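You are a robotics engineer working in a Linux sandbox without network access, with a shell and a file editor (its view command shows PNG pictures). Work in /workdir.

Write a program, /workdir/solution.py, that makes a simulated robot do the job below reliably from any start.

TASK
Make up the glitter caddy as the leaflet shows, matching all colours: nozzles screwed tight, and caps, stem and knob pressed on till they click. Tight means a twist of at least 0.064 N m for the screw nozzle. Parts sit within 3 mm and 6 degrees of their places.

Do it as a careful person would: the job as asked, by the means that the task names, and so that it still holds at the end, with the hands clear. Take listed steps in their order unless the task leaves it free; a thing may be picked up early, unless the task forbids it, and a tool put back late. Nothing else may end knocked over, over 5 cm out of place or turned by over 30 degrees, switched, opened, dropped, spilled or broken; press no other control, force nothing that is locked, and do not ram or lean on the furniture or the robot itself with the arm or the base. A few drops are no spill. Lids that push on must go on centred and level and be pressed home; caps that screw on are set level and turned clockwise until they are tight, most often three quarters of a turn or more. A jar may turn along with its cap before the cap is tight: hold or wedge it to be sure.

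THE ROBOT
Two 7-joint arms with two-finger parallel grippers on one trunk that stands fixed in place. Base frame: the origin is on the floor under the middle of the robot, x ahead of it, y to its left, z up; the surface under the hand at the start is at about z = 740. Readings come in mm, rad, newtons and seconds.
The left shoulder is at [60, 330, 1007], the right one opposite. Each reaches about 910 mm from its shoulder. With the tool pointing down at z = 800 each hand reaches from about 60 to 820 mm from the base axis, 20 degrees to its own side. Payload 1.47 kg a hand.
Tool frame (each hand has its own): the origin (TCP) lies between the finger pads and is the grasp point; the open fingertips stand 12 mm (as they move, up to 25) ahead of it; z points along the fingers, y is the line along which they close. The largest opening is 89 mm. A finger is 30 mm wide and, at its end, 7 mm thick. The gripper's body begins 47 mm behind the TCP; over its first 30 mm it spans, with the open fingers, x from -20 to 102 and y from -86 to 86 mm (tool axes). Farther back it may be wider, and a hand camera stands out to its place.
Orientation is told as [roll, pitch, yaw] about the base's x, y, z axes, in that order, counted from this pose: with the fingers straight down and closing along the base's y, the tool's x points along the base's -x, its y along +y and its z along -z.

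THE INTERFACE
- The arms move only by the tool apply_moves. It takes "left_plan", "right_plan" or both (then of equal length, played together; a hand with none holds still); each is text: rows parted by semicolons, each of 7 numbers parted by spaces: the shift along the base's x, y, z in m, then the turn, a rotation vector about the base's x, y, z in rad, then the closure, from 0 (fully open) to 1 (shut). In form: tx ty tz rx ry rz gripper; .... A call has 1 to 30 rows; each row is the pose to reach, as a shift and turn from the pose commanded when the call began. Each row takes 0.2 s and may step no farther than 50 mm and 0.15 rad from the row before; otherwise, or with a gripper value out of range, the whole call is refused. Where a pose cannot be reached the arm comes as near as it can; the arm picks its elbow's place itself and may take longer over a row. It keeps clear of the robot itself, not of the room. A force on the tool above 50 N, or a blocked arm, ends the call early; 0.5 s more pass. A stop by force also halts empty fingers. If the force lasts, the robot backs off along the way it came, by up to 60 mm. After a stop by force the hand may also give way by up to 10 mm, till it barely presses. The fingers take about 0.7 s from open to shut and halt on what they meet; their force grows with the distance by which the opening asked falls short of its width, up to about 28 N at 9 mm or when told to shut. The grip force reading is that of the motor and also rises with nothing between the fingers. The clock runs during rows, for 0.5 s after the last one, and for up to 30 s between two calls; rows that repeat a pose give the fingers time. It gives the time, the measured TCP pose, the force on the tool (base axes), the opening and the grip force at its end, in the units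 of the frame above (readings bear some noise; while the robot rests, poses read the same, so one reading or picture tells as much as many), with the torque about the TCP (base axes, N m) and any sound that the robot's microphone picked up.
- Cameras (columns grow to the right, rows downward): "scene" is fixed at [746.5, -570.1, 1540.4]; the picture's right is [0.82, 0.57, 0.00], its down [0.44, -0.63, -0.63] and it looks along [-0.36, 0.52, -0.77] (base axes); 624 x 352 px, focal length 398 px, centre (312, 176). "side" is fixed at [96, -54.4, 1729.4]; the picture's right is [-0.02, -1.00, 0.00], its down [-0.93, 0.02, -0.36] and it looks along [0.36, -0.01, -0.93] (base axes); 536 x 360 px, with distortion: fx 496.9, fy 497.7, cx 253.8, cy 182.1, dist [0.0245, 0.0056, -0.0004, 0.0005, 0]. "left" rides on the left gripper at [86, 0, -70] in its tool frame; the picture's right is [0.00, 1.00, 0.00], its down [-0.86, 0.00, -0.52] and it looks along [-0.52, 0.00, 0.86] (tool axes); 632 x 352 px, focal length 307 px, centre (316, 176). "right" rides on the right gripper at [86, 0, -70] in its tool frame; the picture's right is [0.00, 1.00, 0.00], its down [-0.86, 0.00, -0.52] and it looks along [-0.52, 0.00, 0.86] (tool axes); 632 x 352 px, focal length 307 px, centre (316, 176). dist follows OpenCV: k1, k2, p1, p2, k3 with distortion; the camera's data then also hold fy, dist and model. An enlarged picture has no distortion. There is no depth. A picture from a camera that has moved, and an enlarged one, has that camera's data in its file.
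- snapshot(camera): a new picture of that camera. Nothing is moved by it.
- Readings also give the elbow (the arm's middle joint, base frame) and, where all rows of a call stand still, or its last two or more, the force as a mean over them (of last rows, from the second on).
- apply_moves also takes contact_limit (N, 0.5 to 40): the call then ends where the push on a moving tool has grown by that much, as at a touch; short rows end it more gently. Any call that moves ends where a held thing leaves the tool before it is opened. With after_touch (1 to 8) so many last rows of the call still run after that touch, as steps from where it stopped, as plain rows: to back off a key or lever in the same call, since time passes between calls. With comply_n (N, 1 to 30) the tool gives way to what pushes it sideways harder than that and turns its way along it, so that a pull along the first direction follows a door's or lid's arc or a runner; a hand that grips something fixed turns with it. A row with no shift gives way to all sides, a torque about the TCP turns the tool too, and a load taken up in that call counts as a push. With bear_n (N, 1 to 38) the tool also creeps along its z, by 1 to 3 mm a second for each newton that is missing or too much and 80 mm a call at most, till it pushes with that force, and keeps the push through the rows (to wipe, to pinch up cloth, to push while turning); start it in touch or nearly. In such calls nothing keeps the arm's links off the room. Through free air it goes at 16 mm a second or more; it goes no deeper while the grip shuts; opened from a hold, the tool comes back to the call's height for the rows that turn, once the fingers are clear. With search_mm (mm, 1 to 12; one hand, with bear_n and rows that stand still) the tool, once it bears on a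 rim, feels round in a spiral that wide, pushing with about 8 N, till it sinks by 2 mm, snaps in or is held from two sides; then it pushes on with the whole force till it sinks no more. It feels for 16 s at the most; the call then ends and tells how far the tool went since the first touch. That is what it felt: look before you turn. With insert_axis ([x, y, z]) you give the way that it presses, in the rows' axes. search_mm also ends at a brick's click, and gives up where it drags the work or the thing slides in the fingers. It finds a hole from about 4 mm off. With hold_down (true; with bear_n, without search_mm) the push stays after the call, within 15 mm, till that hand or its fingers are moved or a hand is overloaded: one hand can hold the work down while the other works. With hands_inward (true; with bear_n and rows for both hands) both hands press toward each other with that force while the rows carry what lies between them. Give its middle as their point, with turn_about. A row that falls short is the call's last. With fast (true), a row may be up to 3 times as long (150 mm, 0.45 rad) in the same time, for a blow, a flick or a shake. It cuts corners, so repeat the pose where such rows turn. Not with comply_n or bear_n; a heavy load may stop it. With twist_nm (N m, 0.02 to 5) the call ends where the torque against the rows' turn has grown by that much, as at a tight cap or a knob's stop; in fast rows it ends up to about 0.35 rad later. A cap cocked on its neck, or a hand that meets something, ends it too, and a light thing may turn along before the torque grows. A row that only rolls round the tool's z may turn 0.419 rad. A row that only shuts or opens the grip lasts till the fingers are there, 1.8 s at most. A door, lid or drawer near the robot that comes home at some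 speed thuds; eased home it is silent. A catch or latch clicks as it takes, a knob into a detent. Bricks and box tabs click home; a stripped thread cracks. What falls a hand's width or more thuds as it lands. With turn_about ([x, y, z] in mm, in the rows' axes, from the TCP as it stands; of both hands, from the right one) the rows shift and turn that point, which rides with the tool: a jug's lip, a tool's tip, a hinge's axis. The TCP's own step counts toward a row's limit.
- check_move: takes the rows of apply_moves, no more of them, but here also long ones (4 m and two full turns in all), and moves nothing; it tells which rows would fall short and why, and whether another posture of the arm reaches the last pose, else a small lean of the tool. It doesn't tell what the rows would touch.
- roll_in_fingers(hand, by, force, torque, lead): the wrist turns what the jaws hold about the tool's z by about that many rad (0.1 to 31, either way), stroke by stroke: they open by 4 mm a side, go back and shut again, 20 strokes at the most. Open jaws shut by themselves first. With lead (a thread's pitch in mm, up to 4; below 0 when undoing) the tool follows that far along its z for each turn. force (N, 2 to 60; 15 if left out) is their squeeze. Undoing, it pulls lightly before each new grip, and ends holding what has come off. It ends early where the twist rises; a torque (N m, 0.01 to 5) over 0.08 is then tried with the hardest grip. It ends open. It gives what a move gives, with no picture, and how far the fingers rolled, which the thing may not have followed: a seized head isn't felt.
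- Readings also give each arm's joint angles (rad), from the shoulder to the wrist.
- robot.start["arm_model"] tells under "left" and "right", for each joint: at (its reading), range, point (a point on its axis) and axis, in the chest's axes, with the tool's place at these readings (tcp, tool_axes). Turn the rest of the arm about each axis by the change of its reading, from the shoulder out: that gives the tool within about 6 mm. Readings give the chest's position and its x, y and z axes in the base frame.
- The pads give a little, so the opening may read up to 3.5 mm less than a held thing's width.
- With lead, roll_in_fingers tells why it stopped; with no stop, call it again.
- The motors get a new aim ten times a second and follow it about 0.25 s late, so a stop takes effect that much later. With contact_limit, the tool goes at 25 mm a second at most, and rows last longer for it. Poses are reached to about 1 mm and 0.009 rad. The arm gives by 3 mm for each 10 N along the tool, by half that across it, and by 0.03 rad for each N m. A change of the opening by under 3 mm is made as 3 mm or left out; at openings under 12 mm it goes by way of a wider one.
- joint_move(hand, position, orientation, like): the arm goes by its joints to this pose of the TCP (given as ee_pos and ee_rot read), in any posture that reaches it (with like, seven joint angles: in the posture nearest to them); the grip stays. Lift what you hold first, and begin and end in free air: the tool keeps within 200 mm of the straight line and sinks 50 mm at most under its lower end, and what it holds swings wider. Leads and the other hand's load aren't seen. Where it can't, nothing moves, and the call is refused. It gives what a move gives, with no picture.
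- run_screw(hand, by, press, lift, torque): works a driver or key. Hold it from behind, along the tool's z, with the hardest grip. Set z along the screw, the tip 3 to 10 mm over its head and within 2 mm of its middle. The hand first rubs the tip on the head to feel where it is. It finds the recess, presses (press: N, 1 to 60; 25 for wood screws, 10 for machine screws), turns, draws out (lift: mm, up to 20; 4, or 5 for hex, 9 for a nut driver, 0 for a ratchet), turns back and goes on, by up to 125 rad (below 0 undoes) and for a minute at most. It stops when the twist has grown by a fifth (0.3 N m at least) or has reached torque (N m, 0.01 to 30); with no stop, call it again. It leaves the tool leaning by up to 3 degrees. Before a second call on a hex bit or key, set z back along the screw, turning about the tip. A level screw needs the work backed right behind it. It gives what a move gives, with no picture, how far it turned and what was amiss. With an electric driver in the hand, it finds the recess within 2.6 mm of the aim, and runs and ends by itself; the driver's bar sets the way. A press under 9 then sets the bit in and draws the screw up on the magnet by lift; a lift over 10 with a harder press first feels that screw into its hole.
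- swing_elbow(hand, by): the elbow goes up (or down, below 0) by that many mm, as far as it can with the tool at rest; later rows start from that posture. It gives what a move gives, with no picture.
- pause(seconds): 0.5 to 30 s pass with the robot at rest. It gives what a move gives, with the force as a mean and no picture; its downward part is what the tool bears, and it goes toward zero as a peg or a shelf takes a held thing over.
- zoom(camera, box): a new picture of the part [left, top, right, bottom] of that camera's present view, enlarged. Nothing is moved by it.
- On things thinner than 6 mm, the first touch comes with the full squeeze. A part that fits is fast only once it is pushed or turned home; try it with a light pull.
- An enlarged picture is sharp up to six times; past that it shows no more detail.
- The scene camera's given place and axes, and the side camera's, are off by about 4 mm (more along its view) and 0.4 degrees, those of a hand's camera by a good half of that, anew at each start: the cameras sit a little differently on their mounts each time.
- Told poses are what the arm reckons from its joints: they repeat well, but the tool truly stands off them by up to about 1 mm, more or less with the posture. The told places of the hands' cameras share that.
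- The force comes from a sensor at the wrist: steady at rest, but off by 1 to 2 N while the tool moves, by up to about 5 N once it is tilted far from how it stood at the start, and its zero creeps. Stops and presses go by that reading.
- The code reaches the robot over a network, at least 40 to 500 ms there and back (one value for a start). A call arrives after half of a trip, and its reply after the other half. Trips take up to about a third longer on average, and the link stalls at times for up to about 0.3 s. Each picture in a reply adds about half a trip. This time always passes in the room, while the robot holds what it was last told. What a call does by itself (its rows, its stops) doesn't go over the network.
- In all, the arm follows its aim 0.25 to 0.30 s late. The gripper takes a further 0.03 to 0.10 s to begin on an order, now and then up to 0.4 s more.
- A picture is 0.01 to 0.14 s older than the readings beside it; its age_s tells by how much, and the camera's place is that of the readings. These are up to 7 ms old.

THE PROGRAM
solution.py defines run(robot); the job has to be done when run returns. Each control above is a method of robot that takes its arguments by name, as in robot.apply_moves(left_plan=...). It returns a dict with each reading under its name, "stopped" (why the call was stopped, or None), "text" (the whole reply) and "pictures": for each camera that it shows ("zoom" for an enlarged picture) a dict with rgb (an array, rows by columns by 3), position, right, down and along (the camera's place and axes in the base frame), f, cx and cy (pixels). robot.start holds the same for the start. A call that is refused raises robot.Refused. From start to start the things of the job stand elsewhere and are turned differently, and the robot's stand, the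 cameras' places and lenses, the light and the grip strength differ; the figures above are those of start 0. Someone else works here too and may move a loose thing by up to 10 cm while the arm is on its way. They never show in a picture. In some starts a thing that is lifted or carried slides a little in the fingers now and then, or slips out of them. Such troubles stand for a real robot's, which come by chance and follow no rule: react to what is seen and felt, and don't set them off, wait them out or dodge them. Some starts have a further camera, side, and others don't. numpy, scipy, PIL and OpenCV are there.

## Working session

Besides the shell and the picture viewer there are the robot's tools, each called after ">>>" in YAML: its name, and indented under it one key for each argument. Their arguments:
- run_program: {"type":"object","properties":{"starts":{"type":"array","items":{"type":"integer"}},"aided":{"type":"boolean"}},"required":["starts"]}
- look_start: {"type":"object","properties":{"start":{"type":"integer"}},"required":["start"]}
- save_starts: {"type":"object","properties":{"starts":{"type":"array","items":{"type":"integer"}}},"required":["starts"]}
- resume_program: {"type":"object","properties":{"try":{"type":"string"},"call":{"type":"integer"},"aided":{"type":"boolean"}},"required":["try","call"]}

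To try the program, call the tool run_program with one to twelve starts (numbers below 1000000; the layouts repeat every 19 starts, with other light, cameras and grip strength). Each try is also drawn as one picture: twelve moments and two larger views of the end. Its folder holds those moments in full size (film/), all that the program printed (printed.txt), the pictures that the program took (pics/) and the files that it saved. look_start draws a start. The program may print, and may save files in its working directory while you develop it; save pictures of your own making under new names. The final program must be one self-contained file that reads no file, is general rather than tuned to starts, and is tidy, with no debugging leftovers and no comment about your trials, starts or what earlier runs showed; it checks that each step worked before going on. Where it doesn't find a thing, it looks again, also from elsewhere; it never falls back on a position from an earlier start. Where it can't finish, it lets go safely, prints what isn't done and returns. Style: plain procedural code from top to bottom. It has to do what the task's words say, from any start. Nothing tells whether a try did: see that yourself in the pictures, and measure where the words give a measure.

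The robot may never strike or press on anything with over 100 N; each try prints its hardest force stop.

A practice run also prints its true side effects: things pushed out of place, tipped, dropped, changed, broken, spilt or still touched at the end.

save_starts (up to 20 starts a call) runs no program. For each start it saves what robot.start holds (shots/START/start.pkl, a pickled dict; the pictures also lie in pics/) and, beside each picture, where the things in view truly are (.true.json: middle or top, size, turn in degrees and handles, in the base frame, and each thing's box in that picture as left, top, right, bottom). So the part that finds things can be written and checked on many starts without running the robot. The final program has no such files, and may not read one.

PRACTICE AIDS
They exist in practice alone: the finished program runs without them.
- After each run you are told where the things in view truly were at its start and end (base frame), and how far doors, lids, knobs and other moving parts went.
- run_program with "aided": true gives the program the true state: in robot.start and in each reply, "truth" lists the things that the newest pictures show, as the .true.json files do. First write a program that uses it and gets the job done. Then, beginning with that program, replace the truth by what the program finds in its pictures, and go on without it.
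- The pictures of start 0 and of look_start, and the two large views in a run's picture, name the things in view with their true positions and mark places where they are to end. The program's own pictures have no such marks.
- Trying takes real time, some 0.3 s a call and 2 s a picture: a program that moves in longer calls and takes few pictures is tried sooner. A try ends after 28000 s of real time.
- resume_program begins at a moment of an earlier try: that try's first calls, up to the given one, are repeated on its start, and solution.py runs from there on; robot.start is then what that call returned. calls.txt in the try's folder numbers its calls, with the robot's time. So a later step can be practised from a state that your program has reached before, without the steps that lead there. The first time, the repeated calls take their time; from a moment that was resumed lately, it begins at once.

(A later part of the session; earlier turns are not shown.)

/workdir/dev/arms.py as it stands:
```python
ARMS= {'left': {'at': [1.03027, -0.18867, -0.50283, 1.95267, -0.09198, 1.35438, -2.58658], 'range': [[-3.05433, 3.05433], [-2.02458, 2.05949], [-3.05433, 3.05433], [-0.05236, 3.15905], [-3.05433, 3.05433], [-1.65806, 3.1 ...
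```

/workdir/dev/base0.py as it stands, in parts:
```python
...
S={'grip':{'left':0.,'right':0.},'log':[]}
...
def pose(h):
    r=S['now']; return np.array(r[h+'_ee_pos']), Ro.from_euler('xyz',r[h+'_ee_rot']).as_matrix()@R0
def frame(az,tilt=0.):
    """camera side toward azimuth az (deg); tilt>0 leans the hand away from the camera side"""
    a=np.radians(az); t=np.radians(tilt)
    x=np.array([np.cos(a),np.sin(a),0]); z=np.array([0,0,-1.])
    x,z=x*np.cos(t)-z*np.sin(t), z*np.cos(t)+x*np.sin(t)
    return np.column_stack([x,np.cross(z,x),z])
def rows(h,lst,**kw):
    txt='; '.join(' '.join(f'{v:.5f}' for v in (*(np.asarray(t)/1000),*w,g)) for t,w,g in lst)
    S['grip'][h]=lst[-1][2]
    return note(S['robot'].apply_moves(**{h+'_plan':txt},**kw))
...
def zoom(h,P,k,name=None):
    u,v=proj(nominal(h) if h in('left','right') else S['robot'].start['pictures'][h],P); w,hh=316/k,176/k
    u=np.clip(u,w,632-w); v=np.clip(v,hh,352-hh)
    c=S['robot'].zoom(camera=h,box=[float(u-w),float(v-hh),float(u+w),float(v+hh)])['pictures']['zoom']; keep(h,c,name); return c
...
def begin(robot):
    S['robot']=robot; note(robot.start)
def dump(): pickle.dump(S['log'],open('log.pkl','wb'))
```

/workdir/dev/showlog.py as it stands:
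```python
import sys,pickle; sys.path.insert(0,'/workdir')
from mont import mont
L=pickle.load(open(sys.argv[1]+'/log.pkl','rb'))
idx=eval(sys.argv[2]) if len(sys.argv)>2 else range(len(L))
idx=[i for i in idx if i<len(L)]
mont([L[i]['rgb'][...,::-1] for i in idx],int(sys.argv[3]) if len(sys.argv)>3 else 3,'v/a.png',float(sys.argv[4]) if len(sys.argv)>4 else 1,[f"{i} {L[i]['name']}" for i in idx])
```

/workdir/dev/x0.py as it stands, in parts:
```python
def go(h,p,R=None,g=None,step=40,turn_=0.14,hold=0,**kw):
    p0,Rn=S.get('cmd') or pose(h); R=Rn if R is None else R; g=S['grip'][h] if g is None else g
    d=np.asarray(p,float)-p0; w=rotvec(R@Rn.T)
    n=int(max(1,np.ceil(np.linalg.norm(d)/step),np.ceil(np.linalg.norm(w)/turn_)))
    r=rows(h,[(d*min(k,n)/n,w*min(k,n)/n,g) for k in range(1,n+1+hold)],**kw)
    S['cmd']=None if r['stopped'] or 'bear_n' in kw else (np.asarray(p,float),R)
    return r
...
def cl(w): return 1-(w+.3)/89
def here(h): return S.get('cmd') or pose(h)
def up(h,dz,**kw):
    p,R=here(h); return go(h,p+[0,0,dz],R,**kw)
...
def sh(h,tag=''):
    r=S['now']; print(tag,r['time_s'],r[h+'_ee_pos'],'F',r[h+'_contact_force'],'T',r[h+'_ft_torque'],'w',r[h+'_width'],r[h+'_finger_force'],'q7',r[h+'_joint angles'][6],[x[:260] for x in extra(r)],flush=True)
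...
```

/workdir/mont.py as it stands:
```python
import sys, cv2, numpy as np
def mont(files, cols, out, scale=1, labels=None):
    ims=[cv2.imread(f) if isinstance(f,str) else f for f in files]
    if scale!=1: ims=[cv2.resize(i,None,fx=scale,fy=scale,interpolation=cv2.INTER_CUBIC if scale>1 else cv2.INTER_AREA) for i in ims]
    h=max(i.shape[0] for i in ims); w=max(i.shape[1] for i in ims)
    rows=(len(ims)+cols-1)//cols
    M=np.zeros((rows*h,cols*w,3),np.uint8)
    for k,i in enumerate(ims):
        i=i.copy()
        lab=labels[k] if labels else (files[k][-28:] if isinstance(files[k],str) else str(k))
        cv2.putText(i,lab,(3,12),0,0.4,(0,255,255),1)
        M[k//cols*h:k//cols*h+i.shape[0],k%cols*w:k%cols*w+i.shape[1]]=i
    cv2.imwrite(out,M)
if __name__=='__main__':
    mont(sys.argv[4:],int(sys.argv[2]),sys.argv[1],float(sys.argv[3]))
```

```bash
cd /workdir; cat runs/014_start0/printed.txt
```

```text
bear [540.5 -45.5 839.8] F [-4.5, 4.4, 12.1] T [-0.218 -0.02  -0.01 ] w 19.1  [([492.0, -17.0, 762.0], -90.0, 0), ([540.0, -45.0, 790.0], 86.0, 1), ([540.0, -45.0, 826.0], 125.0, 1)]
tilt [541.2 -46.2 840. ] F [-4.1, 4.4, 10.9] T [-0.184 -0.043  0.001] w 19.1  [([492.0, -17.0, 762.0], -90.0, 0), ([540.0, -45.0, 790.0], 86.0, 1), ([541.0, -46.0, 826.0], 125.0, 1)]
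tilt [542.4 -47.1 840.3] F [-5.6, 5.4, 12.3] T [-0.263 -0.089  0.001] w 19.1  [([492.0, -17.0, 762.0], -90.0, 0), ([541.0, -45.0, 790.0], 86.0, 3), ([542.0, -47.0, 827.0], 125.0, 3)]
tw0.07 [541.9 -47.5 840.3] F [-0.8, 0.6, 1.2] T [0.043 0.059 0.011] w 19.1 stopped in row 3 (left hand):  [([492.0, -17.0, 762.0], -90.0, 0), ([540.0, -46.0, 790.0], 87.0, 3), ([541.0, -47.0, 827.0], 124.0, 3)]
    [542.1 -47.8 839.8] F [-5.2, 5.0, 13.6] T [-0.22  -0.047  0.002] w 19.1  [([492.0, -17.0, 762.0], -90.0, 0), ([541.0, -46.0, 790.0], 87.0, 3), ([542.0, -48.0, 827.0], 124.0, 3)]
tw0.08 [541.9 -47.6 839.8] F [-0.1, 0.4, 0.3] T [0.032 0.073 0.001] w 19.5 stopped in row 3 (left hand):  [([492.0, -17.0, 762.0], -90.0, 0), ([541.0, -46.0, 790.0], 85.0, 3), ([542.0, -47.0, 827.0], 121.0, 3)]
    [542.1 -47.8 839.8] F [-4.3, 4.4, 11.6] T [-0.215  0.007 -0.008] w 19.5  [([492.0, -17.0, 762.0], -90.0, 0), ([541.0, -46.0, 790.0], 85.0, 3), ([542.0, -48.0, 827.0], 121.0, 3)]
tw0.09 [541.9 -47.6 839.8] F [-0.8, 0.6, 1.2] T [0.018 0.014 0.   ] w 19.5 stopped in row 3 (left hand):  [([492.0, -17.0, 762.0], -90.0, 0), ([541.0, -46.0, 790.0], 86.0, 3), ([542.0, -47.0, 827.0], 118.0, 3)]
    [542.1 -47.9 839.7] F [-4.9, 4.9, 13.2] T [-0.281 -0.03  -0.008] w 19.5  [([492.0, -17.0, 762.0], -90.0, 0), ([541.0, -46.0, 790.0], 86.0, 3), ([542.0, -48.0, 827.0], 118.0, 3)]
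tw0.1 [541.9 -48.  839.8] F [-0.6, 0.4, 1.5] T [-0.012  0.04   0.011] w 19.5 stopped in row 3 (left hand):  [([492.0, -17.0, 762.0], -90.0, 0), ([541.0, -46.0, 790.0], 85.0, 4), ([542.0, -48.0, 827.0], 116.0, 4)]
    [542.2 -48.3 839.8] F [-4.0, 4.2, 11.8] T [-0.268  0.007  0.003] w 19.5  [([492.0, -17.0, 762.0], -90.0, 0), ([541.0, -46.0, 790.0], 85.0, 4), ([542.0, -48.0, 827.0], 116.0, 4)]
tw0.11 [541.9 -48.3 840.1] F [-0.4, 0.4, 1.2] T [-0.016  0.032  0.001] w 19.5 stopped in row 3 (left hand):  [([492.0, -17.0, 762.0], -90.0, 0), ([541.0, -46.0, 790.0], 86.0, 4), ([542.0, -48.0, 827.0], 115.0, 4)]
    [542.1 -48.6 840.1] F [-4.0, 4.2, 11.6] T [-0.242 -0.001 -0.007] w 19.5  [([492.0, -17.0, 762.0], -90.0, 0), ([541.0, -46.0, 790.0], 86.0, 4), ([542.0, -48.0, 827.0], 115.0, 4)]
tw0.12 [542.1 -48.9 839.9] F [-5.0, 3.9, 11.7] T [-0.245  0.092 -0.116] w 19.5  [([492.0, -17.0, 762.0], -90.0, 0), ([541.0, -46.0, 790.0], 72.0, 4), ([542.0, -49.0, 827.0], 97.0, 4)]
    [542.2 -49.2 839.9] F [-4.5, 3.7, 11.5] T [-0.25   0.098 -0.026] w 19.5  [([492.0, -18.0, 762.0], -90.0, 0), ([541.0, -47.0, 790.0], 72.0, 4), ([542.0, -49.0, 827.0], 97.0, 4)]
tw0.14 [542.3 -48.7 839.8] F [-3.2, 3.5, 9.9] T [-0.181  0.063 -0.038] w 19.5  [([493.0, -18.0, 762.0], -90.0, 0), ([541.0, -46.0, 790.0], 55.0, 4), ([542.0, -49.0, 827.0], 79.0, 4)]
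    [542.3 -49.  839.8] F [-3.2, 3.7, 10.2] T [-0.204  0.042 -0.039] w 19.5  [([493.0, -18.0, 762.0], -90.0, 0), ([541.0, -47.0, 790.0], 55.0, 4), ([542.0, -49.0, 827.0], 79.0, 4)]
tw0.16 [542.4 -48.4 839.7] F [-2.5, 3.9, 10.4] T [-0.134  0.037 -0.05 ] w 19.5  [([493.0, -18.0, 762.0], -90.0, 0), ([541.0, -47.0, 790.0], 37.0, 4), ([542.0, -49.0, 827.0], 61.0, 4)]
    [542.4 -48.6 839.7] F [-2.3, 3.8, 10.6] T [-0.135  0.047 -0.04 ] w 19.5  [([493.0, -18.0, 762.0], -90.0, 0), ([541.0, -47.0, 790.0], 37.0, 4), ([542.0, -49.0, 827.0], 61.0, 4)]
```

```bash
cd /workdir; tail -2 runs/014_start0/calls.txt; cat dev/e3.py | head -60; cat dev/e5.py; python3 - <<'E'
import pickle
L=pickle.load(open('runs/004_start0/log.pkl','rb'))
print([(i,c['name']) for i,c in enumerate(L)])
E
```

```text
134 218.4 s apply_moves
135 219.6 s apply_moves
import time
def run(robot):
    begin(robot); t0=time.time(); print(t0)
    for h,ys in (('left',(340,40)),('right',(-260,))):
        for y in ys:
            for x in ((310,490,670) if y!=40 else (670,490,310)):
                p,R=aim(h,[x,y,746],0,430,31.1)
                q,ok=jmove(h,p,R); print(ok,q,np.array(S['now'][h+'_joint angles']),S['now']['time_s'],round(time.time()-t0,1))
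                zoom(h,[x,y,746],2,f'tile{x},{y}')
                if x==490 and y!=40: snap(h,'over')
        jmove(h,[280,330 if h=='left' else -330,1080],frame(0))
    print(time.time()-t0, time.process_time())
    dump()
def run(robot):
    begin(robot); h='left'; S['arms']=ARMS; S['grip'][h]=cl(30)
    N=np.array([539.2,-44.5,820.6])
    up(h,20); R=frame(120); go(h,N+[0,0,90],R); go(h,N+[0,0,45],R,hold=2); chk(h,zoom(h,N+[0,0,0],2.5,'above'))
    go(h,N+[0,0,27.5],R,hold=1); go(h,N+[0,0,27.5],R,g=1); sh(h,'grip'); zoom(h,N+[0,0,-8],2.2,'grip')
    r=rows(h,[(np.zeros(3),np.zeros(3),1)]*5,bear_n=6); sh(h,'bear')
    for k in range(4):
        r=rows(h,[(np.zeros(3),[0,0,-.2*i],1) for i in (1,2,3,4,5,5,5)],bear_n=6,twist_nm=.1); sh(h,f'turn{k}')
        zoom(h,N+[0,0,-8],2.2,f'turn{k}')
        if r['stopped']: break
    dump()
[(0, 'caddy'), (1, 'caddy'), (2, 'caddy'), (3, 'caddy'), (4, 'caddy'), (5, 'caddy'), (6, 'caddy'), (7, 'caddy'), (8, 'caddy'), (9, 'caddy'), (10, 'fing0'), (11, 'fing0.5'), (12, 'fing0.7'), (13, 'fing0.8'), (14, 'fing1.0'), (15, 'bottle'), (16, 'bottle'), (17, 'bottle'), (18, 'cap'), (19, 'cap'), (20, 'cap'), (21, 'cap'), (22, 'knob'), (23, 'knob'), (24, 'knob'), (25, 'stem'), (26, 'stem'), (27, 'stem')]
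```

View /workdir/start0/pics/000_side.png

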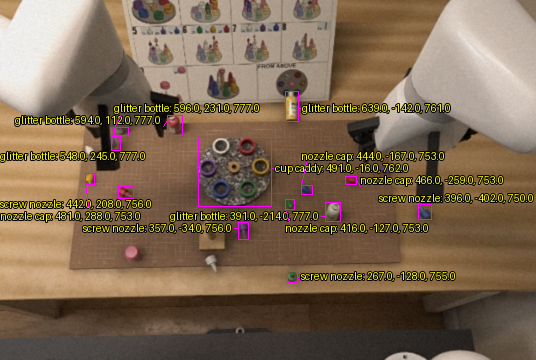

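```bash
cd /workdir; python3 dev/showlog.py runs/004_start0 "[15,16,18,19,20,21,22,23,24,25,26,27]" 3 0.75; cat dev/e2.py; cat dev/cal2.py; cat dev/cal1.py
```

```text
def run(robot):
    begin(robot)
    h='left'
    note(robot.joint_move(hand=h,position=[400,200,1000],orientation=[0,0,np.pi],like=[0.4,0,0,1.9,0,1.3,0.3]))
    note(robot.joint_move(hand='right',position=[300,-330,1080],orientation=[0,0,np.pi],like=[0,-0.5,0,1.9,0,1.5,0])); show('right')
    C=[491,-16,778]
    def view(P,az,tilt,dist,k,name,lift=True):
        p,R=aim(h,P,az,dist,tilt)
        p0,Rn=pose(h)
        move(h,[p[0],p[1],max(p[2],920)],R) if lift else None
        move(h,p,R,hold=3); show(h,name)
        c=zoom(h,P,k,name); q,Q=c['tool']; print('    ',Q.T@(c['position']-q),Q.T@c['along'],Q.T@c['right'])
        if lift and p[2]<915: move(h,[p[0],p[1],920],R)
    for az,tilt,dist in ((0,20,260),(60,0,260),(120,30,260),(170,0,260),(90,-20,260),(0,0,300),(-60,20,260),(-120,0,260),(-90,30,260),(-45,0,220)):
        view(C,az,tilt,dist,1.6,'caddy')
    move(h,[440,150,920],frame(0),hold=2)
    for g in (0,0.5,0.7,0.8,1.0):
        grip(h,g); shift(h,[0,0,0],hold=1)
        p,R=pose(h)
        zoom(h,p+R@[5,0,15],2 if g<0.4 else 3,f'fing{g}')
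    move(h,[440,130,790],hold=2); show(h)
    shift(h,[0,0,-30],step=2,contact_limit=3); show(h,'touch')
    note(robot.pause(seconds=0.5)); show(h,'pause')
    shift(h,[0,0,100]); grip(h,0)
    for P,name,k,views in (([548,245,777],'bottle',2.6,((90,-35),(150,-20),(0,10))),([481,288,753],'cap',6,((90,-20),(20,30),(-90,0),(170,25))),([322,187,757],'knob',6,((90,-30),(0,30),(-60,0))),([356,32,810],'stem',1.5,((90,-35),(30,-10),(140,-10)))):
        for az,tilt in views: view(P,az,tilt,200,k,name)
    dump()
from fit0 import *
A=pickle.load(open('/workdir/runs/003_start0/log.pkl','rb')); B=pickle.load(open('/workdir/runs/004_start0/log.pkl','rb'))
m=np.load('mount0.npy')
def fitshape(name,cams,mk,g0,p0,az,el,reaches,show):
    cams=[corrected(c,m) for c in cams]; ng=len(g0)
    x=np.r_[p0,0,0,g0,np.zeros(3*len(cams))]; a0=np.array([np.cos(el)*np.cos(az),np.cos(el)*np.sin(az),np.sin(el)]); e1,e2=basis(a0)
    def un(x): return x[:3],unit(a0+x[3]*e1+x[4]*e2),mk(x[5:5+ng])
    for it,Lr in enumerate(reaches):
        p,a,pr=un(x); obs=[]
        for i,c in enumerate(cams):
            o=x[5+ng+3*i:8+ng+3*i]
            s,e,n=outline(c,pr,p+o,a); uv=proj(c,surf(pr,p+o,a,s,e)); of,w=edges(c,uv,n,Lr); obs.append((s,e,n,uv+of[:,None]*n,w))
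        def res(x):
            p,a,pr=un(x)
            return np.concatenate([((proj(c,surf(pr,p+x[5+ng+3*i:8+ng+3*i],a,s,e))-q)*n).sum(1)*w for i,(c,(s,e,n,q,w)) in enumerate(zip(cams,obs))]+[x[5+ng:]*8,(x[5:5+ng]-g0)*(30 if it<3 else .7)])
        r=least_squares(res,x,loss='cauchy',f_scale=max(.5,Lr/6),x_scale='jac'); x=r.x
    p,a,pr=un(x); print(name,p,a,'mid',p+a*pr[-1][0]/2,np.median(abs(r.fun))); print('  ',np.round(pr,2).tolist()); print('  ',x[5+ng:])
    out=[]
    for i in show:
        c=cams[i]; o=x[5+ng+3*i:8+ng+3*i]; s,e,n=outline(c,pr,p+o,a); out.append(draw(c,proj(c,surf(pr,p+o,a,s,e))))
    return out
ims=[]
a=np.radians(-115); ims+=fitshape('nozzle',A[1:5],lambda g:[(0,g[0]),(g[1],g[0]),(g[1],g[2]),(g[3],g[4])],[9.5,13,4.5,31,1.2],np.array([442,208,755.5])-15.5*np.array([np.cos(a),np.sin(a),0]),a,0,(30,25,15,10,8,5,4,3,3),(1,3))
a=np.radians(12); ims+=fitshape('cap',B[18:22],lambda g:[(0,g[0]),(g[1],g[2]),(g[3],g[4]),(g[5],g[6]),(g[7],g[8])],[7.4,12,7.4,15,4.7,19.5,3,21,2],np.array([481,288,753.4])-10.5*np.array([np.cos(a),np.sin(a),0]),a,0,(30,25,15,10,8,5,4,3,3),(0,3))
ims+=fitshape('bottle',B[15:18],lambda g:[(0,g[0]),(g[1],g[2]),(g[3],g[2]),(g[4],g[5]),(g[6],g[7]),(g[6],g[8]),(g[9],g[8])],[11,2,12.5,47,51,11,54,7,6.2,63],[548,245,746],0,np.pi/2,(10,8,6,5,4,3,3,3),(0,1))
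ims+=fitshape('knob',B[22:25],lambda g:[(0,g[0]),(g[1],g[2]),(g[3],g[4]),(g[5],g[6]),(g[7],g[8])],[11,4,14,11,15,18,14,22,10],[322,187,746],0,np.pi/2,(30,25,15,10,8,5,4,3,3),(0,))
ims+=fitshape('stem',B[25:28],lambda g:[(20,g[0]),(g[1],g[0]),(g[1],g[2]),(g[3],g[2])],[8,118,4.5,128],[356,32,746],0,np.pi/2,(15,12,10,8,6,5,4,3,3),(0,2))
mont(ims,3,'/workdir/v/a.png')
from fit0 import *
L=pickle.load(open('/workdir/runs/004_start0/log.pkl','rb'))[:10]
ph=np.arange(48)*2*np.pi/48; E=np.c_[np.cos(ph),np.sin(ph),0*ph]
def model(x):
    C=x[:3]; P=[];N=[]
    for k in range(6):
        a=x[3]+k*np.pi/3; c=C+x[4]*np.array([np.cos(a),np.sin(a),0])
        P+=[c+x[5]*E,c+x[6]*E]
    P+=[C+[0,0,x[7]]+x[8]*E,C+[0,0,x[7]]+x[9]*E]
    return np.vstack(P)
T=np.tile(np.cross([0,0,1],E),(14,1))
x=np.r_[491,-16,778,np.pi/2,56,17.8,13.5,-2,12,4.5,np.zeros(7),np.zeros(30)]
def cam(x,i):
    c=corrected(L[i],x[10:17]); c['position']=c['position']+x[17+3*i:20+3*i]; return c
for it,Lr in enumerate((3,3,3,3,3,2.5,2.5,2.5)):
    obs=[]
    for i in range(10):
        c=cam(x,i); P=model(x); uv=proj(c,P); n=unit(proj(c,P+.01*T)-uv)[:,::-1]*[1,-1]
        if it<2:
            im=cv2.GaussianBlur(np.sqrt(c['rgb'].astype('f4')),(0,0),1); gx=cv2.Sobel(im,-1,1,0); gy=cv2.Sobel(im,-1,0,1)
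            best=[]
            for dx in range(-12,13):
                for dy in range(-12,13):
                    q=np.clip((uv+[dx,dy]).round().astype(int),0,[631,351])
                    best.append((np.sqrt(np.linalg.norm(gx[q[:,1],q[:,0]]*n[:,:1]+gy[q[:,1],q[:,0]]*n[:,1:],axis=1)).sum(),dx,dy))
            uv=uv+max(best)[1:]
        o,w=edges(c,uv,n,Lr); obs.append((uv+n*o[:,None],n,w))
    def res(x):
        P=model(x)
        return np.concatenate([((proj(cam(x,i),P)-q)*n).sum(1)*w for i,(q,n,w) in enumerate(obs)]+[x[17:]*3,x[10:13]*.5,x[13:16]*200,[x[16]*100]])
    r=least_squares(res,x,loss='soft_l1',f_scale=.5,x_scale='jac'); x=r.x
    print(Lr,x[:10],np.median(abs(r.fun)))
print('mount',x[10:13],np.degrees(x[13:16]),x[16]); print(x[17:].reshape(-1,3))
mont([draw(L[i],proj(cam(x,i),model(x)),1.5) for i in (0,4)],2,'/workdir/v/a.png')
np.save('/workdir/dev/mount0.npy',x[10:17])
```

View /workdir/v/a.png

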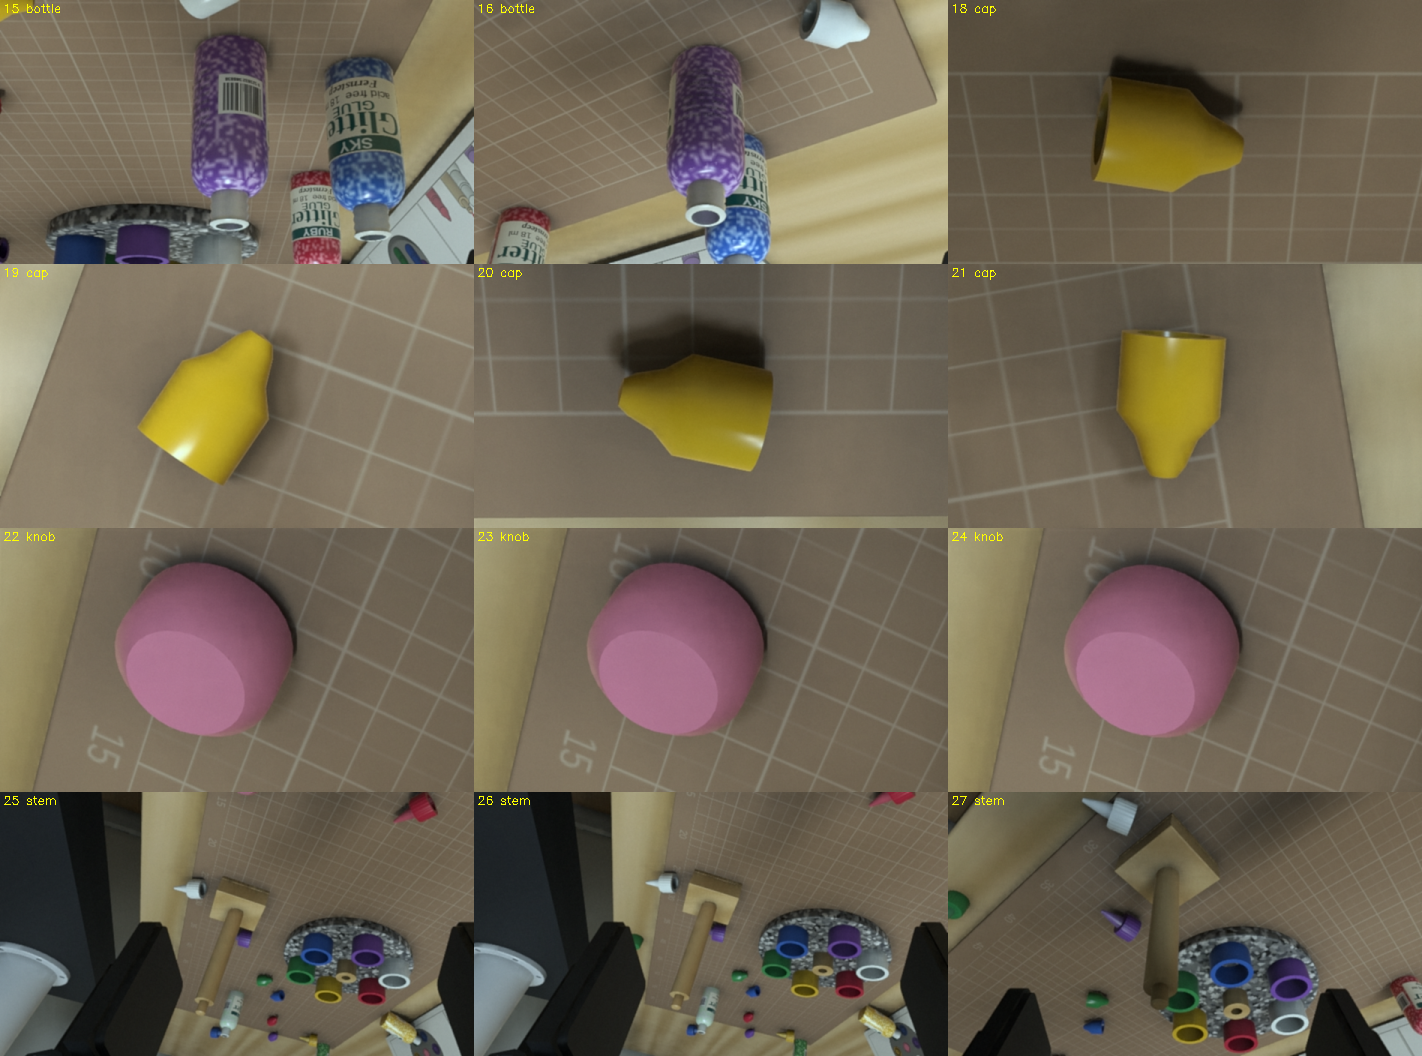

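```bash
cd /workdir; cat dev/e4.py; cat runs/006_start0/calls.txt | tr '\n' ';'; echo; cut -c1-230 runs/006_start0/printed.txt; python3 dev/showlog.py runs/006_start0 "range(9)" 3 0.75
```

```text
def run(robot):
    begin(robot); h='left'
    B=np.array([594,112,746.]); cup=np.array([491.4+55.1*.866,-15.7-55.1*.5,758.])
    R=frame(90); jgo(h,B+[0,0,160],R); sh(h)
    go(h,B+[0,0,52],R,g=cl(45)); go(h,B+[0,0,52],R,g=1); sh(h,'grip')
    go(h,B+[0,0,52],R,g=cl(40)); R=frame(0); 
    go(h,B+[0,0,100],frame(90)); go(h,B+[0,0,100],frame(170)); R=frame(170); go(h,B+[0,0,52],R); go(h,B+[0,0,52],R,g=1); sh(h,'grip2')
    up(h,70); R=frame(100); go(h,cup+[0,0,52+45],R); go(h,cup+[0,0,52+26],R,hold=2); sh(h,'over')
    chk(h,zoom(h,cup+[0,0,40],2,'bottle over cup'))
    go(h,cup+[0,0,52-4],R,step=2,contact_limit=4); sh(h,'down')
    chk(h,zoom(h,cup+[0,0,40],2,'bottle in cup'))
    go(h,here(h)[0],g=cl(40)); up(h,45,hold=2); chk(h,zoom(h,cup+[0,0,50],3,'bottle left'))
    up(h,40)
    base=np.array([450.0,222.1,755.7]); a=np.array([-.491,-.871,0]); th=50; az=60.6
    R=frame(az,th); A=base+9*a+[0,0,-8.75]; p=A-R@[-15,0,24]
    jgo(h,p+[0,0,120],R); sh(h,'hover'); print(S['now']['left_joint angles'])
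    go(h,p+[0,0,12],R,g=cl(34),hold=2); chk(h,zoom(h,base+12*a,3.5,'pre'))
    go(h,p+[0,0,-4],R,step=1.5,contact_limit=2); sh(h,'touch'); print(p)
    go(h,p,R,hold=1); go(h,p,R,g=1); sh(h,'grip'); chk(h,zoom(h,base+12*a,3.5,'gripped'))
    go(h,p+[0,0,110],R,hold=2); chk(h,zoom(h,base+12*a+[0,0,110],3.5,'lifted'))
    inb=R.T@(base-p); R=frame(100,th-90); top=cup+[0,0,63]
    go(h,top+[0,0,60]-R@inb,R); sh(h,'over'); print(S['now']['left_joint angles'])
    go(h,top+[0,0,5]-R@inb,R,hold=2); chk(h,zoom(h,top+[0,0,10],3,'over neck'))
    go(h,top+[0,0,-12]-R@inb,R,step=1,contact_limit=3); sh(h,'down'); print('base at',pose(h)[0]+R@inb-top)
    chk(h,zoom(h,top+[0,0,10],3,'on neck'))
    go(h,here(h)[0],g=cl(30),hold=2); sh(h,'open'); zoom(h,top+[0,0,10],3,'released')
    up(h,45)
    dump()
1 5.9 s joint_move;2 7.2 s apply_moves;3 8.4 s apply_moves;4 9.5 s apply_moves;5 10.5 s apply_moves;6 13.1 s apply_moves;7 14.2 s apply_moves;8 15.2 s apply_moves;9 16.3 s apply_moves;10 18.8 s apply_moves;11 20.1 s apply_moves;12 20.1 s zoom;13 24.0 s apply_moves;14 24.1 s zoom;15 25.2 s apply_moves;16 26.6 s apply_moves;17 26.8 s zoom;18 27.8 s apply_moves;19 30.0 s joint_move;20 31.6 s apply_moves;21 31.8 s zoom;22 34.6 s apply_moves;23 35.6 s apply_moves;24 36.9 s apply_moves;25 37.0 s zoom;26 38.7 s apply_moves;27 38.8 s zoom;28 42.1 s apply_moves;29 43.5 s apply_moves;30 43.6 s zoom;31 46.4 s apply_moves;32 46.5 s zoom;33 48.0 s apply_moves;34 48.1 s zoom;35 49.2 s apply_moves;
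 5.9 [594.1, 111.4, 905.9] F [-0.1, -0.1, 0.0] T [0.02, -0.01, -0.01] w 88.9 0.0 q7 1.953 []
grip 8.4 [594.0, 112.1, 798.3] F [0.1, 0.0, 0.1] T [0.0, 0.0, 0.01] w 25.4 28.0 q7 1.943 []
grip2 15.2 [594.0, 111.8, 798.1] F [-0.2, 0.2, 0.3] T [0.0, -0.02, -0.01] w 25.4 28.1 q7 3.025 []
over 20.1 [538.8, -43.2, 836.2] F [-0.1, 0.0, -0.4] T [0.0, -0.02, 0.0] w 25.4 28.1 q7 2.211 []
   cam-cmd [-0.446  0.299  0.14 ] [-0.001  0.002 -0.001]  read-cmd [-0.317  0.05   0.2  ]
down 24.0 [539.4, -43.2, 809.8] F [0.0, 0.3, 0.3] T [-0.04, -0.03, 0.0] w 25.4 28.2 q7 2.201 ["stopped in row 15 (left hand): the force on the tool changed by as much as was asked; the commanded pose now lies on the row's line, as
   cam-cmd [ 0.103 -0.35   0.045] [ 0.002 -0.001 -0.001]  read-cmd [0. 0. 0.]
   cam-cmd [-0.38   0.232  0.069] [ 0.002 -0.001 -0.001]  read-cmd [-0.2  0.3  0.6]
hover 30.0 [441.1, 206.7, 894.0] F [-0.2, 0.0, 0.6] T [-0.06, 0.0, -0.03] w 40.2 0.0 q7 2.361 []
[0.784, 0.028, -0.058, 2.384, -0.934, 1.185, 2.361]
   cam-cmd [-0.158  0.001 -0.46 ] [ 0.002 -0.005 -0.002]  read-cmd [-0.289 -0.144 -0.368]
touch 34.6 [441.6, 206.2, 773.3] F [-0.3, -0.1, 1.1] T [-0.1, 0.02, -0.02] w 33.9 0.0 q7 2.649 ["stopped in row 11 (left hand): the force on the tool changed by as much as was asked; the commanded pose now lies on the row's line, 
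[441.289 206.644 773.868]
grip 36.9 [440.9, 207.3, 774.6] F [-0.2, 0.0, 0.8] T [-0.08, 0.02, -0.01] w 19.1 27.7 q7 2.637 []
   cam-cmd [-0.249  0.517  0.349] [-0.004  0.002 -0.002]  read-cmd [-0.389  0.656  0.732]
   cam-cmd [-0.067  0.65   0.145] [ 0.     0.003 -0.002]  read-cmd [-0.189  0.556  0.232]
over 42.1 [536.0, -25.3, 899.0] F [-0.8, -0.1, -0.4] T [-0.02, -0.1, 0.08] w 19.1 28.1 q7 1.456 []
[0.354, 0.288, 0.192, 2.049, 1.007, 0.552, 1.456]
   cam-cmd [-0.506  0.719 -0.027] [ 0.    -0.002 -0.002]  read-cmd [-0.56   0.759  0.158]
down 46.4 [535.6, -24.3, 836.8] F [-0.9, -0.2, 0.2] T [0.0, -0.11, 0.08] w 19.1 27.5 q7 1.274 ["stopped in row 10 (left hand): the force on the tool changed by as much as was asked; the commanded pose now lies on the row's line, a
base at [-0.36   1.059 -1.942]
   cam-cmd [ 0.054 -0.14   0.09 ] [ 0.002 -0.    -0.002]  read-cmd [0. 0. 0.]
open 48.0 [535.6, -24.3, 836.7] F [-0.8, -0.2, -0.2] T [0.0, -0.1, 0.08] w 30.0 0.0 q7 1.274 []
```

View /workdir/v/a.png

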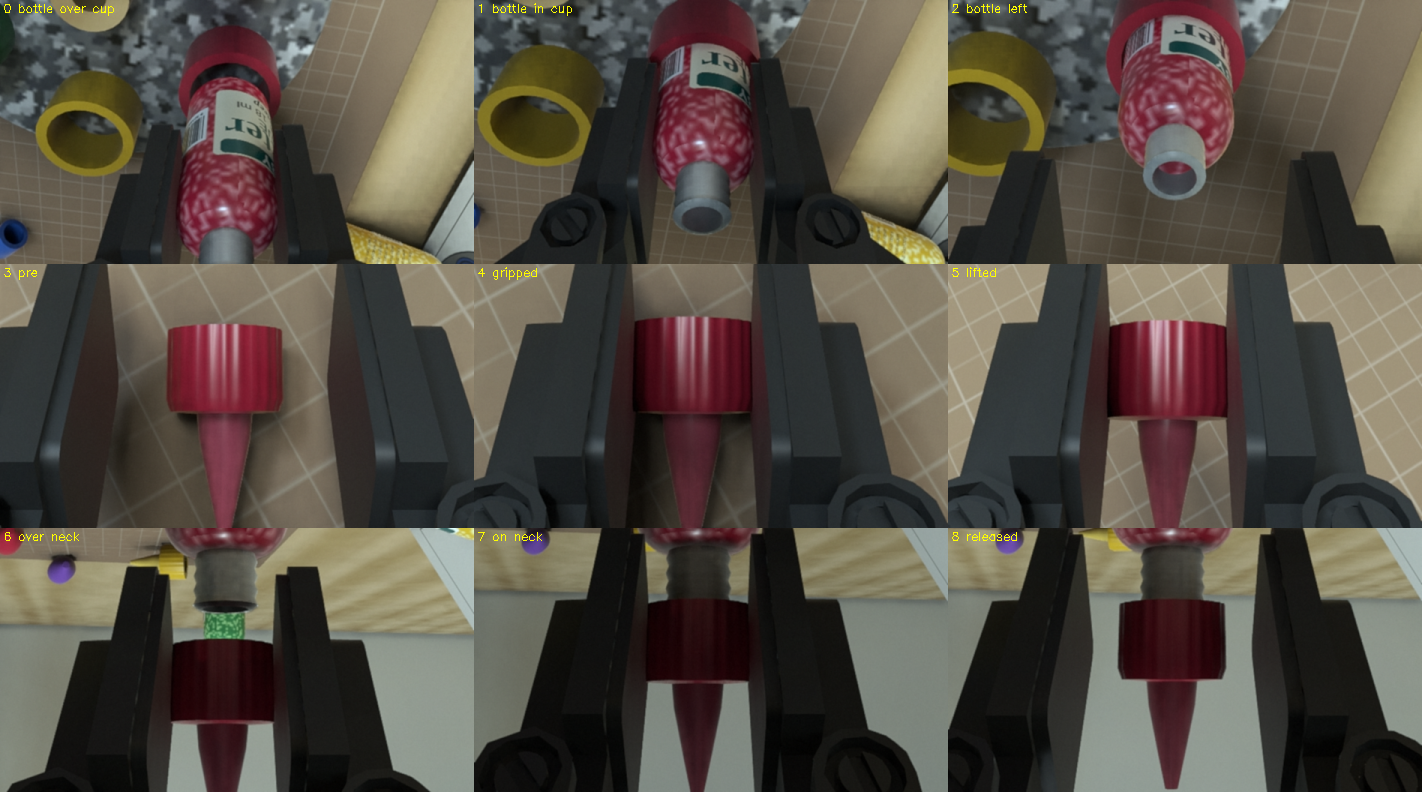

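```bash
cd /workdir; cat > dev/e10.py <<'E'
Z=np.zeros(3)
def tr(r): 
    return [(t['centre'],t['yaw'],t['tilt']) for t in r.get('truth',[]) if abs(t['centre'][0]-539)<30 and abs(t['centre'][1]+44)<30]
def run(robot):
    begin(robot); h='left'; S['arms']=ARMS; S['grip'][h]=1
    off=-2.2 if 'truth' in robot.start else 3.5
    p,R=pose(h); d=np.array([np.cos(np.radians(100)),np.sin(np.radians(100)),0]); N=np.array([539.2,-44.5,820.6])
    go(h,p+off*d,R); go(h,p+off*d+[0,0,-17],R,step=1,contact_limit=3); sh(h,'down'); print(tr(S['now']))
    zoom(h,N+[0,0,10],3,'on neck')
    go(h,here(h)[0],g=cl(30),hold=2); sh(h,'open'); zoom(h,N+[0,0,10],3,'released'); print(tr(S['now']))
    up(h,60); R=frame(120); go(h,N+[0,0,90],R); go(h,N+[0,0,45],R,hold=2); zoom(h,N+[0,0,0],2.5,'above'); print(tr(S['now']))
    go(h,N+[0,0,27.5],R,hold=1); go(h,N+[0,0,27.5],R,g=1); sh(h,'grip'); zoom(h,N+[0,0,-8],2.2,'grip')
    r=rows(h,[(Z,Z,1)]*3,bear_n=10); sh(h,'bear')
    r=rows(h,[(Z,[0,0,-.4*i],1) for i in range(1,12)],bear_n=10,twist_nm=.06); sh(h,f'turn'); print(tr(r))
    zoom(h,N+[0,0,-8],2.2,f'turn')
    dump()
E
cat dev/base0.py dev/arms.py dev/kin0.py dev/x0.py dev/e10.py > solution.py
```

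```text
(no output)
```

>>> resume_program:
  try: "006_start0"
  call: 29
  aided: true

```text
start 0: the program ran to its end; ended at 62 s after 15 calls; force stops 0; side effects: gel nozzle red is still touched; picture: runs/015_start0/film.png
truly, at the start (base frame, mm): cup caddy middle [491.0, -16.0, 762.0], turned -90.0 degrees; glitter bottle middle [594.0, 112.0, 777.0], turned -176.0 degrees; glitter bottle middle [639.0, -142.0, 761.0], turned -38.0 degrees; glitter bottle middle [586.0, -334.0, 777.0], turned -15.0 degrees; glitter bottle middle [596.0, 231.0, 777.0], turned -152.0 degrees; glitter bottle middle [548.0, 245.0, 777.0], turned 23.0 degrees; glitter bottle middle [391.0, -214.0, 777.0], turned 105.0 degrees; screw nozzle middle [442.0, 208.0, 756.0], turned 49.0 degrees; nozzle cap middle [466.0, -259.0, 753.0], turned 42.0 degrees; screw nozzle middle [542.0, -295.0, 756.0], turned 11.0 degrees; nozzle cap middle [481.0, 288.0, 753.0], turned -3.0 degrees; screw nozzle middle [267.0, -128.0, 755.0], turned -151.0 degrees; nozzle cap middle [416.0, -127.0, 753.0], turned 14.0 degrees; screw nozzle middle [396.0, -402.0, 750.0], turned 120.0 degrees; nozzle cap middle [444.0, -167.0, 753.0], turned -99.0 degrees; screw nozzle middle [357.0, -34.0, 756.0], turned 5.0 degrees
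truly, at the end (base frame, mm): cup caddy middle [491.0, -17.0, 762.0], turned -90.0 degrees; glitter bottle middle [539.0, -45.0, 790.0], turned 127.0 degrees; glitter bottle middle [639.0, -142.0, 761.0], turned -38.0 degrees; glitter bottle middle [586.0, -334.0, 777.0], turned -15.0 degrees; glitter bottle middle [596.0, 231.0, 777.0], turned -152.0 degrees; glitter bottle middle [548.0, 245.0, 777.0], turned 23.0 degrees; glitter bottle middle [391.0, -214.0, 777.0], turned 105.0 degrees; screw nozzle middle [539.0, -46.0, 835.0], turned -154.0 degrees; nozzle cap middle [466.0, -259.0, 753.0], turned 42.0 degrees; screw nozzle middle [542.0, -295.0, 756.0], turned 11.0 degrees; nozzle cap middle [481.0, 288.0, 753.0], turned -3.0 degrees; screw nozzle middle [267.0, -128.0, 755.0], turned -151.0 degrees; nozzle cap middle [416.0, -127.0, 753.0], turned 14.0 degrees; screw nozzle middle [396.0, -402.0, 750.0], turned 120.0 degrees; nozzle cap middle [444.0, -167.0, 753.0], turned -99.0 degrees; screw nozzle middle [357.0, -34.0, 756.0], turned 5.0 degrees
down 47.0 [536.1, -26.3, 836.7] F [-1.3, 0.4, 0.0] T [-0.02, -0.1, 0.1] w 19.1 27.6 q7 1.279 ["stopped in row 10 (left hand): the force on the tool changed by as much as was asked; the commanded pose now lies on the row's line, as far along as the tool got"]
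[([539.0, -45.0, 790.0], 132.0, 0), ([539.0, -45.0, 836.0], 99.0, 0)]
open 48.6 [536.8, -27.1, 836.8] F [-0.9, -0.1, -0.3] T [-0.02, -0.11, 0.08] w 30.0 0.1 q7 1.283 []
[([539.0, -45.0, 790.0], 132.0, 0), ([539.0, -45.0, 836.0], 99.0, 0)]
[([539.0, -45.0, 790.0], 132.0, 0), ([539.0, -45.0, 836.0], 99.0, 0)]
grip 55.7 [538.8, -44.9, 848.1] F [-0.1, 0.1, 0.4] T [-0.03, 0.0, 0.0] w 19.1 28.1 q7 2.704 []
bear 57.1 [539.8, -45.1, 847.8] F [-3.8, 3.7, 11.3] T [0.06, 0.14, 0.0] w 19.1 27.6 q7 2.702 []
turn 61.6 [539.8, -45.5, 846.2] F [-2.9, 3.3, 10.6] T [0.1, 0.21, 0.01] w 19.1 27.8 q7 -1.367 []
[([539.0, -45.0, 790.0], 127.0, 1), ([539.0, -46.0, 835.0], -154.0, 1)]
```

>>> resume_program:
  try: "006_start0"
  call: 29
  aided: false

```text
start 0: the program ran to its end; ended at 59 s after 15 calls; force stops 0; side effects: gel nozzle red is still touched; picture: runs/016_start0/film.png
truly, at the start (base frame, mm): cup caddy middle [491.0, -16.0, 762.0], turned -90.0 degrees; glitter bottle middle [594.0, 112.0, 777.0], turned -176.0 degrees; glitter bottle middle [639.0, -142.0, 761.0], turned -38.0 degrees; glitter bottle middle [586.0, -334.0, 777.0], turned -15.0 degrees; glitter bottle middle [596.0, 231.0, 777.0], turned -152.0 degrees; glitter bottle middle [548.0, 245.0, 777.0], turned 23.0 degrees; glitter bottle middle [391.0, -214.0, 777.0], turned 105.0 degrees; screw nozzle middle [442.0, 208.0, 756.0], turned 49.0 degrees; nozzle cap middle [466.0, -259.0, 753.0], turned 42.0 degrees; screw nozzle middle [542.0, -295.0, 756.0], turned 11.0 degrees; nozzle cap middle [481.0, 288.0, 753.0], turned -3.0 degrees; screw nozzle middle [267.0, -128.0, 755.0], turned -151.0 degrees; nozzle cap middle [416.0, -127.0, 753.0], turned 14.0 degrees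; screw nozzle middle [396.0, -402.0, 750.0], turned 120.0 degrees; nozzle cap middle [444.0, -167.0, 753.0], turned -99.0 degrees; screw nozzle middle [357.0, -34.0, 756.0], turned 5.0 degrees
truly, at the end (base frame, mm): cup caddy middle [491.0, -16.0, 762.0], turned -90.0 degrees; glitter bottle middle [539.0, -44.0, 790.0], turned 106.0 degrees; glitter bottle middle [639.0, -142.0, 761.0], turned -38.0 degrees; glitter bottle middle [586.0, -334.0, 777.0], turned -15.0 degrees; glitter bottle middle [596.0, 231.0, 777.0], turned -152.0 degrees; glitter bottle middle [548.0, 245.0, 777.0], turned 23.0 degrees; glitter bottle middle [391.0, -214.0, 777.0], turned 105.0 degrees; screw nozzle middle [544.0, -35.0, 830.0], turned 53.0 degrees; nozzle cap middle [466.0, -259.0, 753.0], turned 42.0 degrees; screw nozzle middle [542.0, -295.0, 756.0], turned 11.0 degrees; screw nozzle middle [267.0, -128.0, 755.0], turned -151.0 degrees; nozzle cap middle [416.0, -127.0, 753.0], turned 14.0 degrees; screw nozzle middle [396.0, -402.0, 750.0], turned 120.0 degrees; nozzle cap middle [444.0, -167.0, 753.0], turned -99.0 degrees; screw nozzle middle [357.0, -34.0, 756.0], turned 5.0 degrees; nozzle cap middle [488.0, -332.0, 753.0], turned 40.0 degrees
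down 47.1 [535.4, -21.8, 836.7] F [-1.1, -0.2, 0.2] T [-0.02, -0.13, 0.11] w 19.1 28.0 q7 1.267 ["stopped in row 11 (left hand): the force on the tool changed by as much as was asked; the commanded pose now lies on the row's line, as far along as the tool got"]
[]
open 48.7 [535.5, -21.8, 836.7] F [-1.0, -0.2, -0.3] T [-0.01, -0.12, 0.1] w 30.0 0.1 q7 1.267 []
[]
[]
grip 55.7 [538.9, -44.4, 847.5] F [0.0, 0.4, 0.1] T [-0.06, -0.01, 0.0] w 19.9 27.9 q7 2.705 []
bear 57.1 [541.2, -44.2, 846.8] F [-0.9, 3.0, 9.2] T [0.09, 0.04, -0.01] w 19.9 28.0 q7 2.707 []
turn 58.9 [541.6, -44.5, 846.9] F [-0.1, 0.1, 0.3] T [-0.03, -0.01, -0.01] w 19.9 28.2 q7 2.019 ['stopped in row 3 (left hand): the torque grew by the amount asked; the commanded pose is now the measured one']
[]
```

```bash
cd /workdir; python3 dev/showlog.py runs/015_start0 "range(5)" 5 0.5; cp v/a.png v/b.png;  python3 dev/showlog.py runs/016_start0 "range(5)" 5 0.5; python3 mont.py v/c.png 1 1 v/b.png v/a.png
```

```text
(no output)
```

View /workdir/v/c.png

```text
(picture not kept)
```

```bash
cd /workdir; python3 dev/showlog.py runs/005_start17 "range(12)" 3 0.8; cp v/a.png v/b.png; python3 mont.py v/c.png 4 0.62 $(for i in 0 1 2 3 4 5 6 7 8 9 10 11 12 13 14 15 16 17 18; do ls shots/$i/pics/*scene.png; done)
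```

```text
(no output)
```

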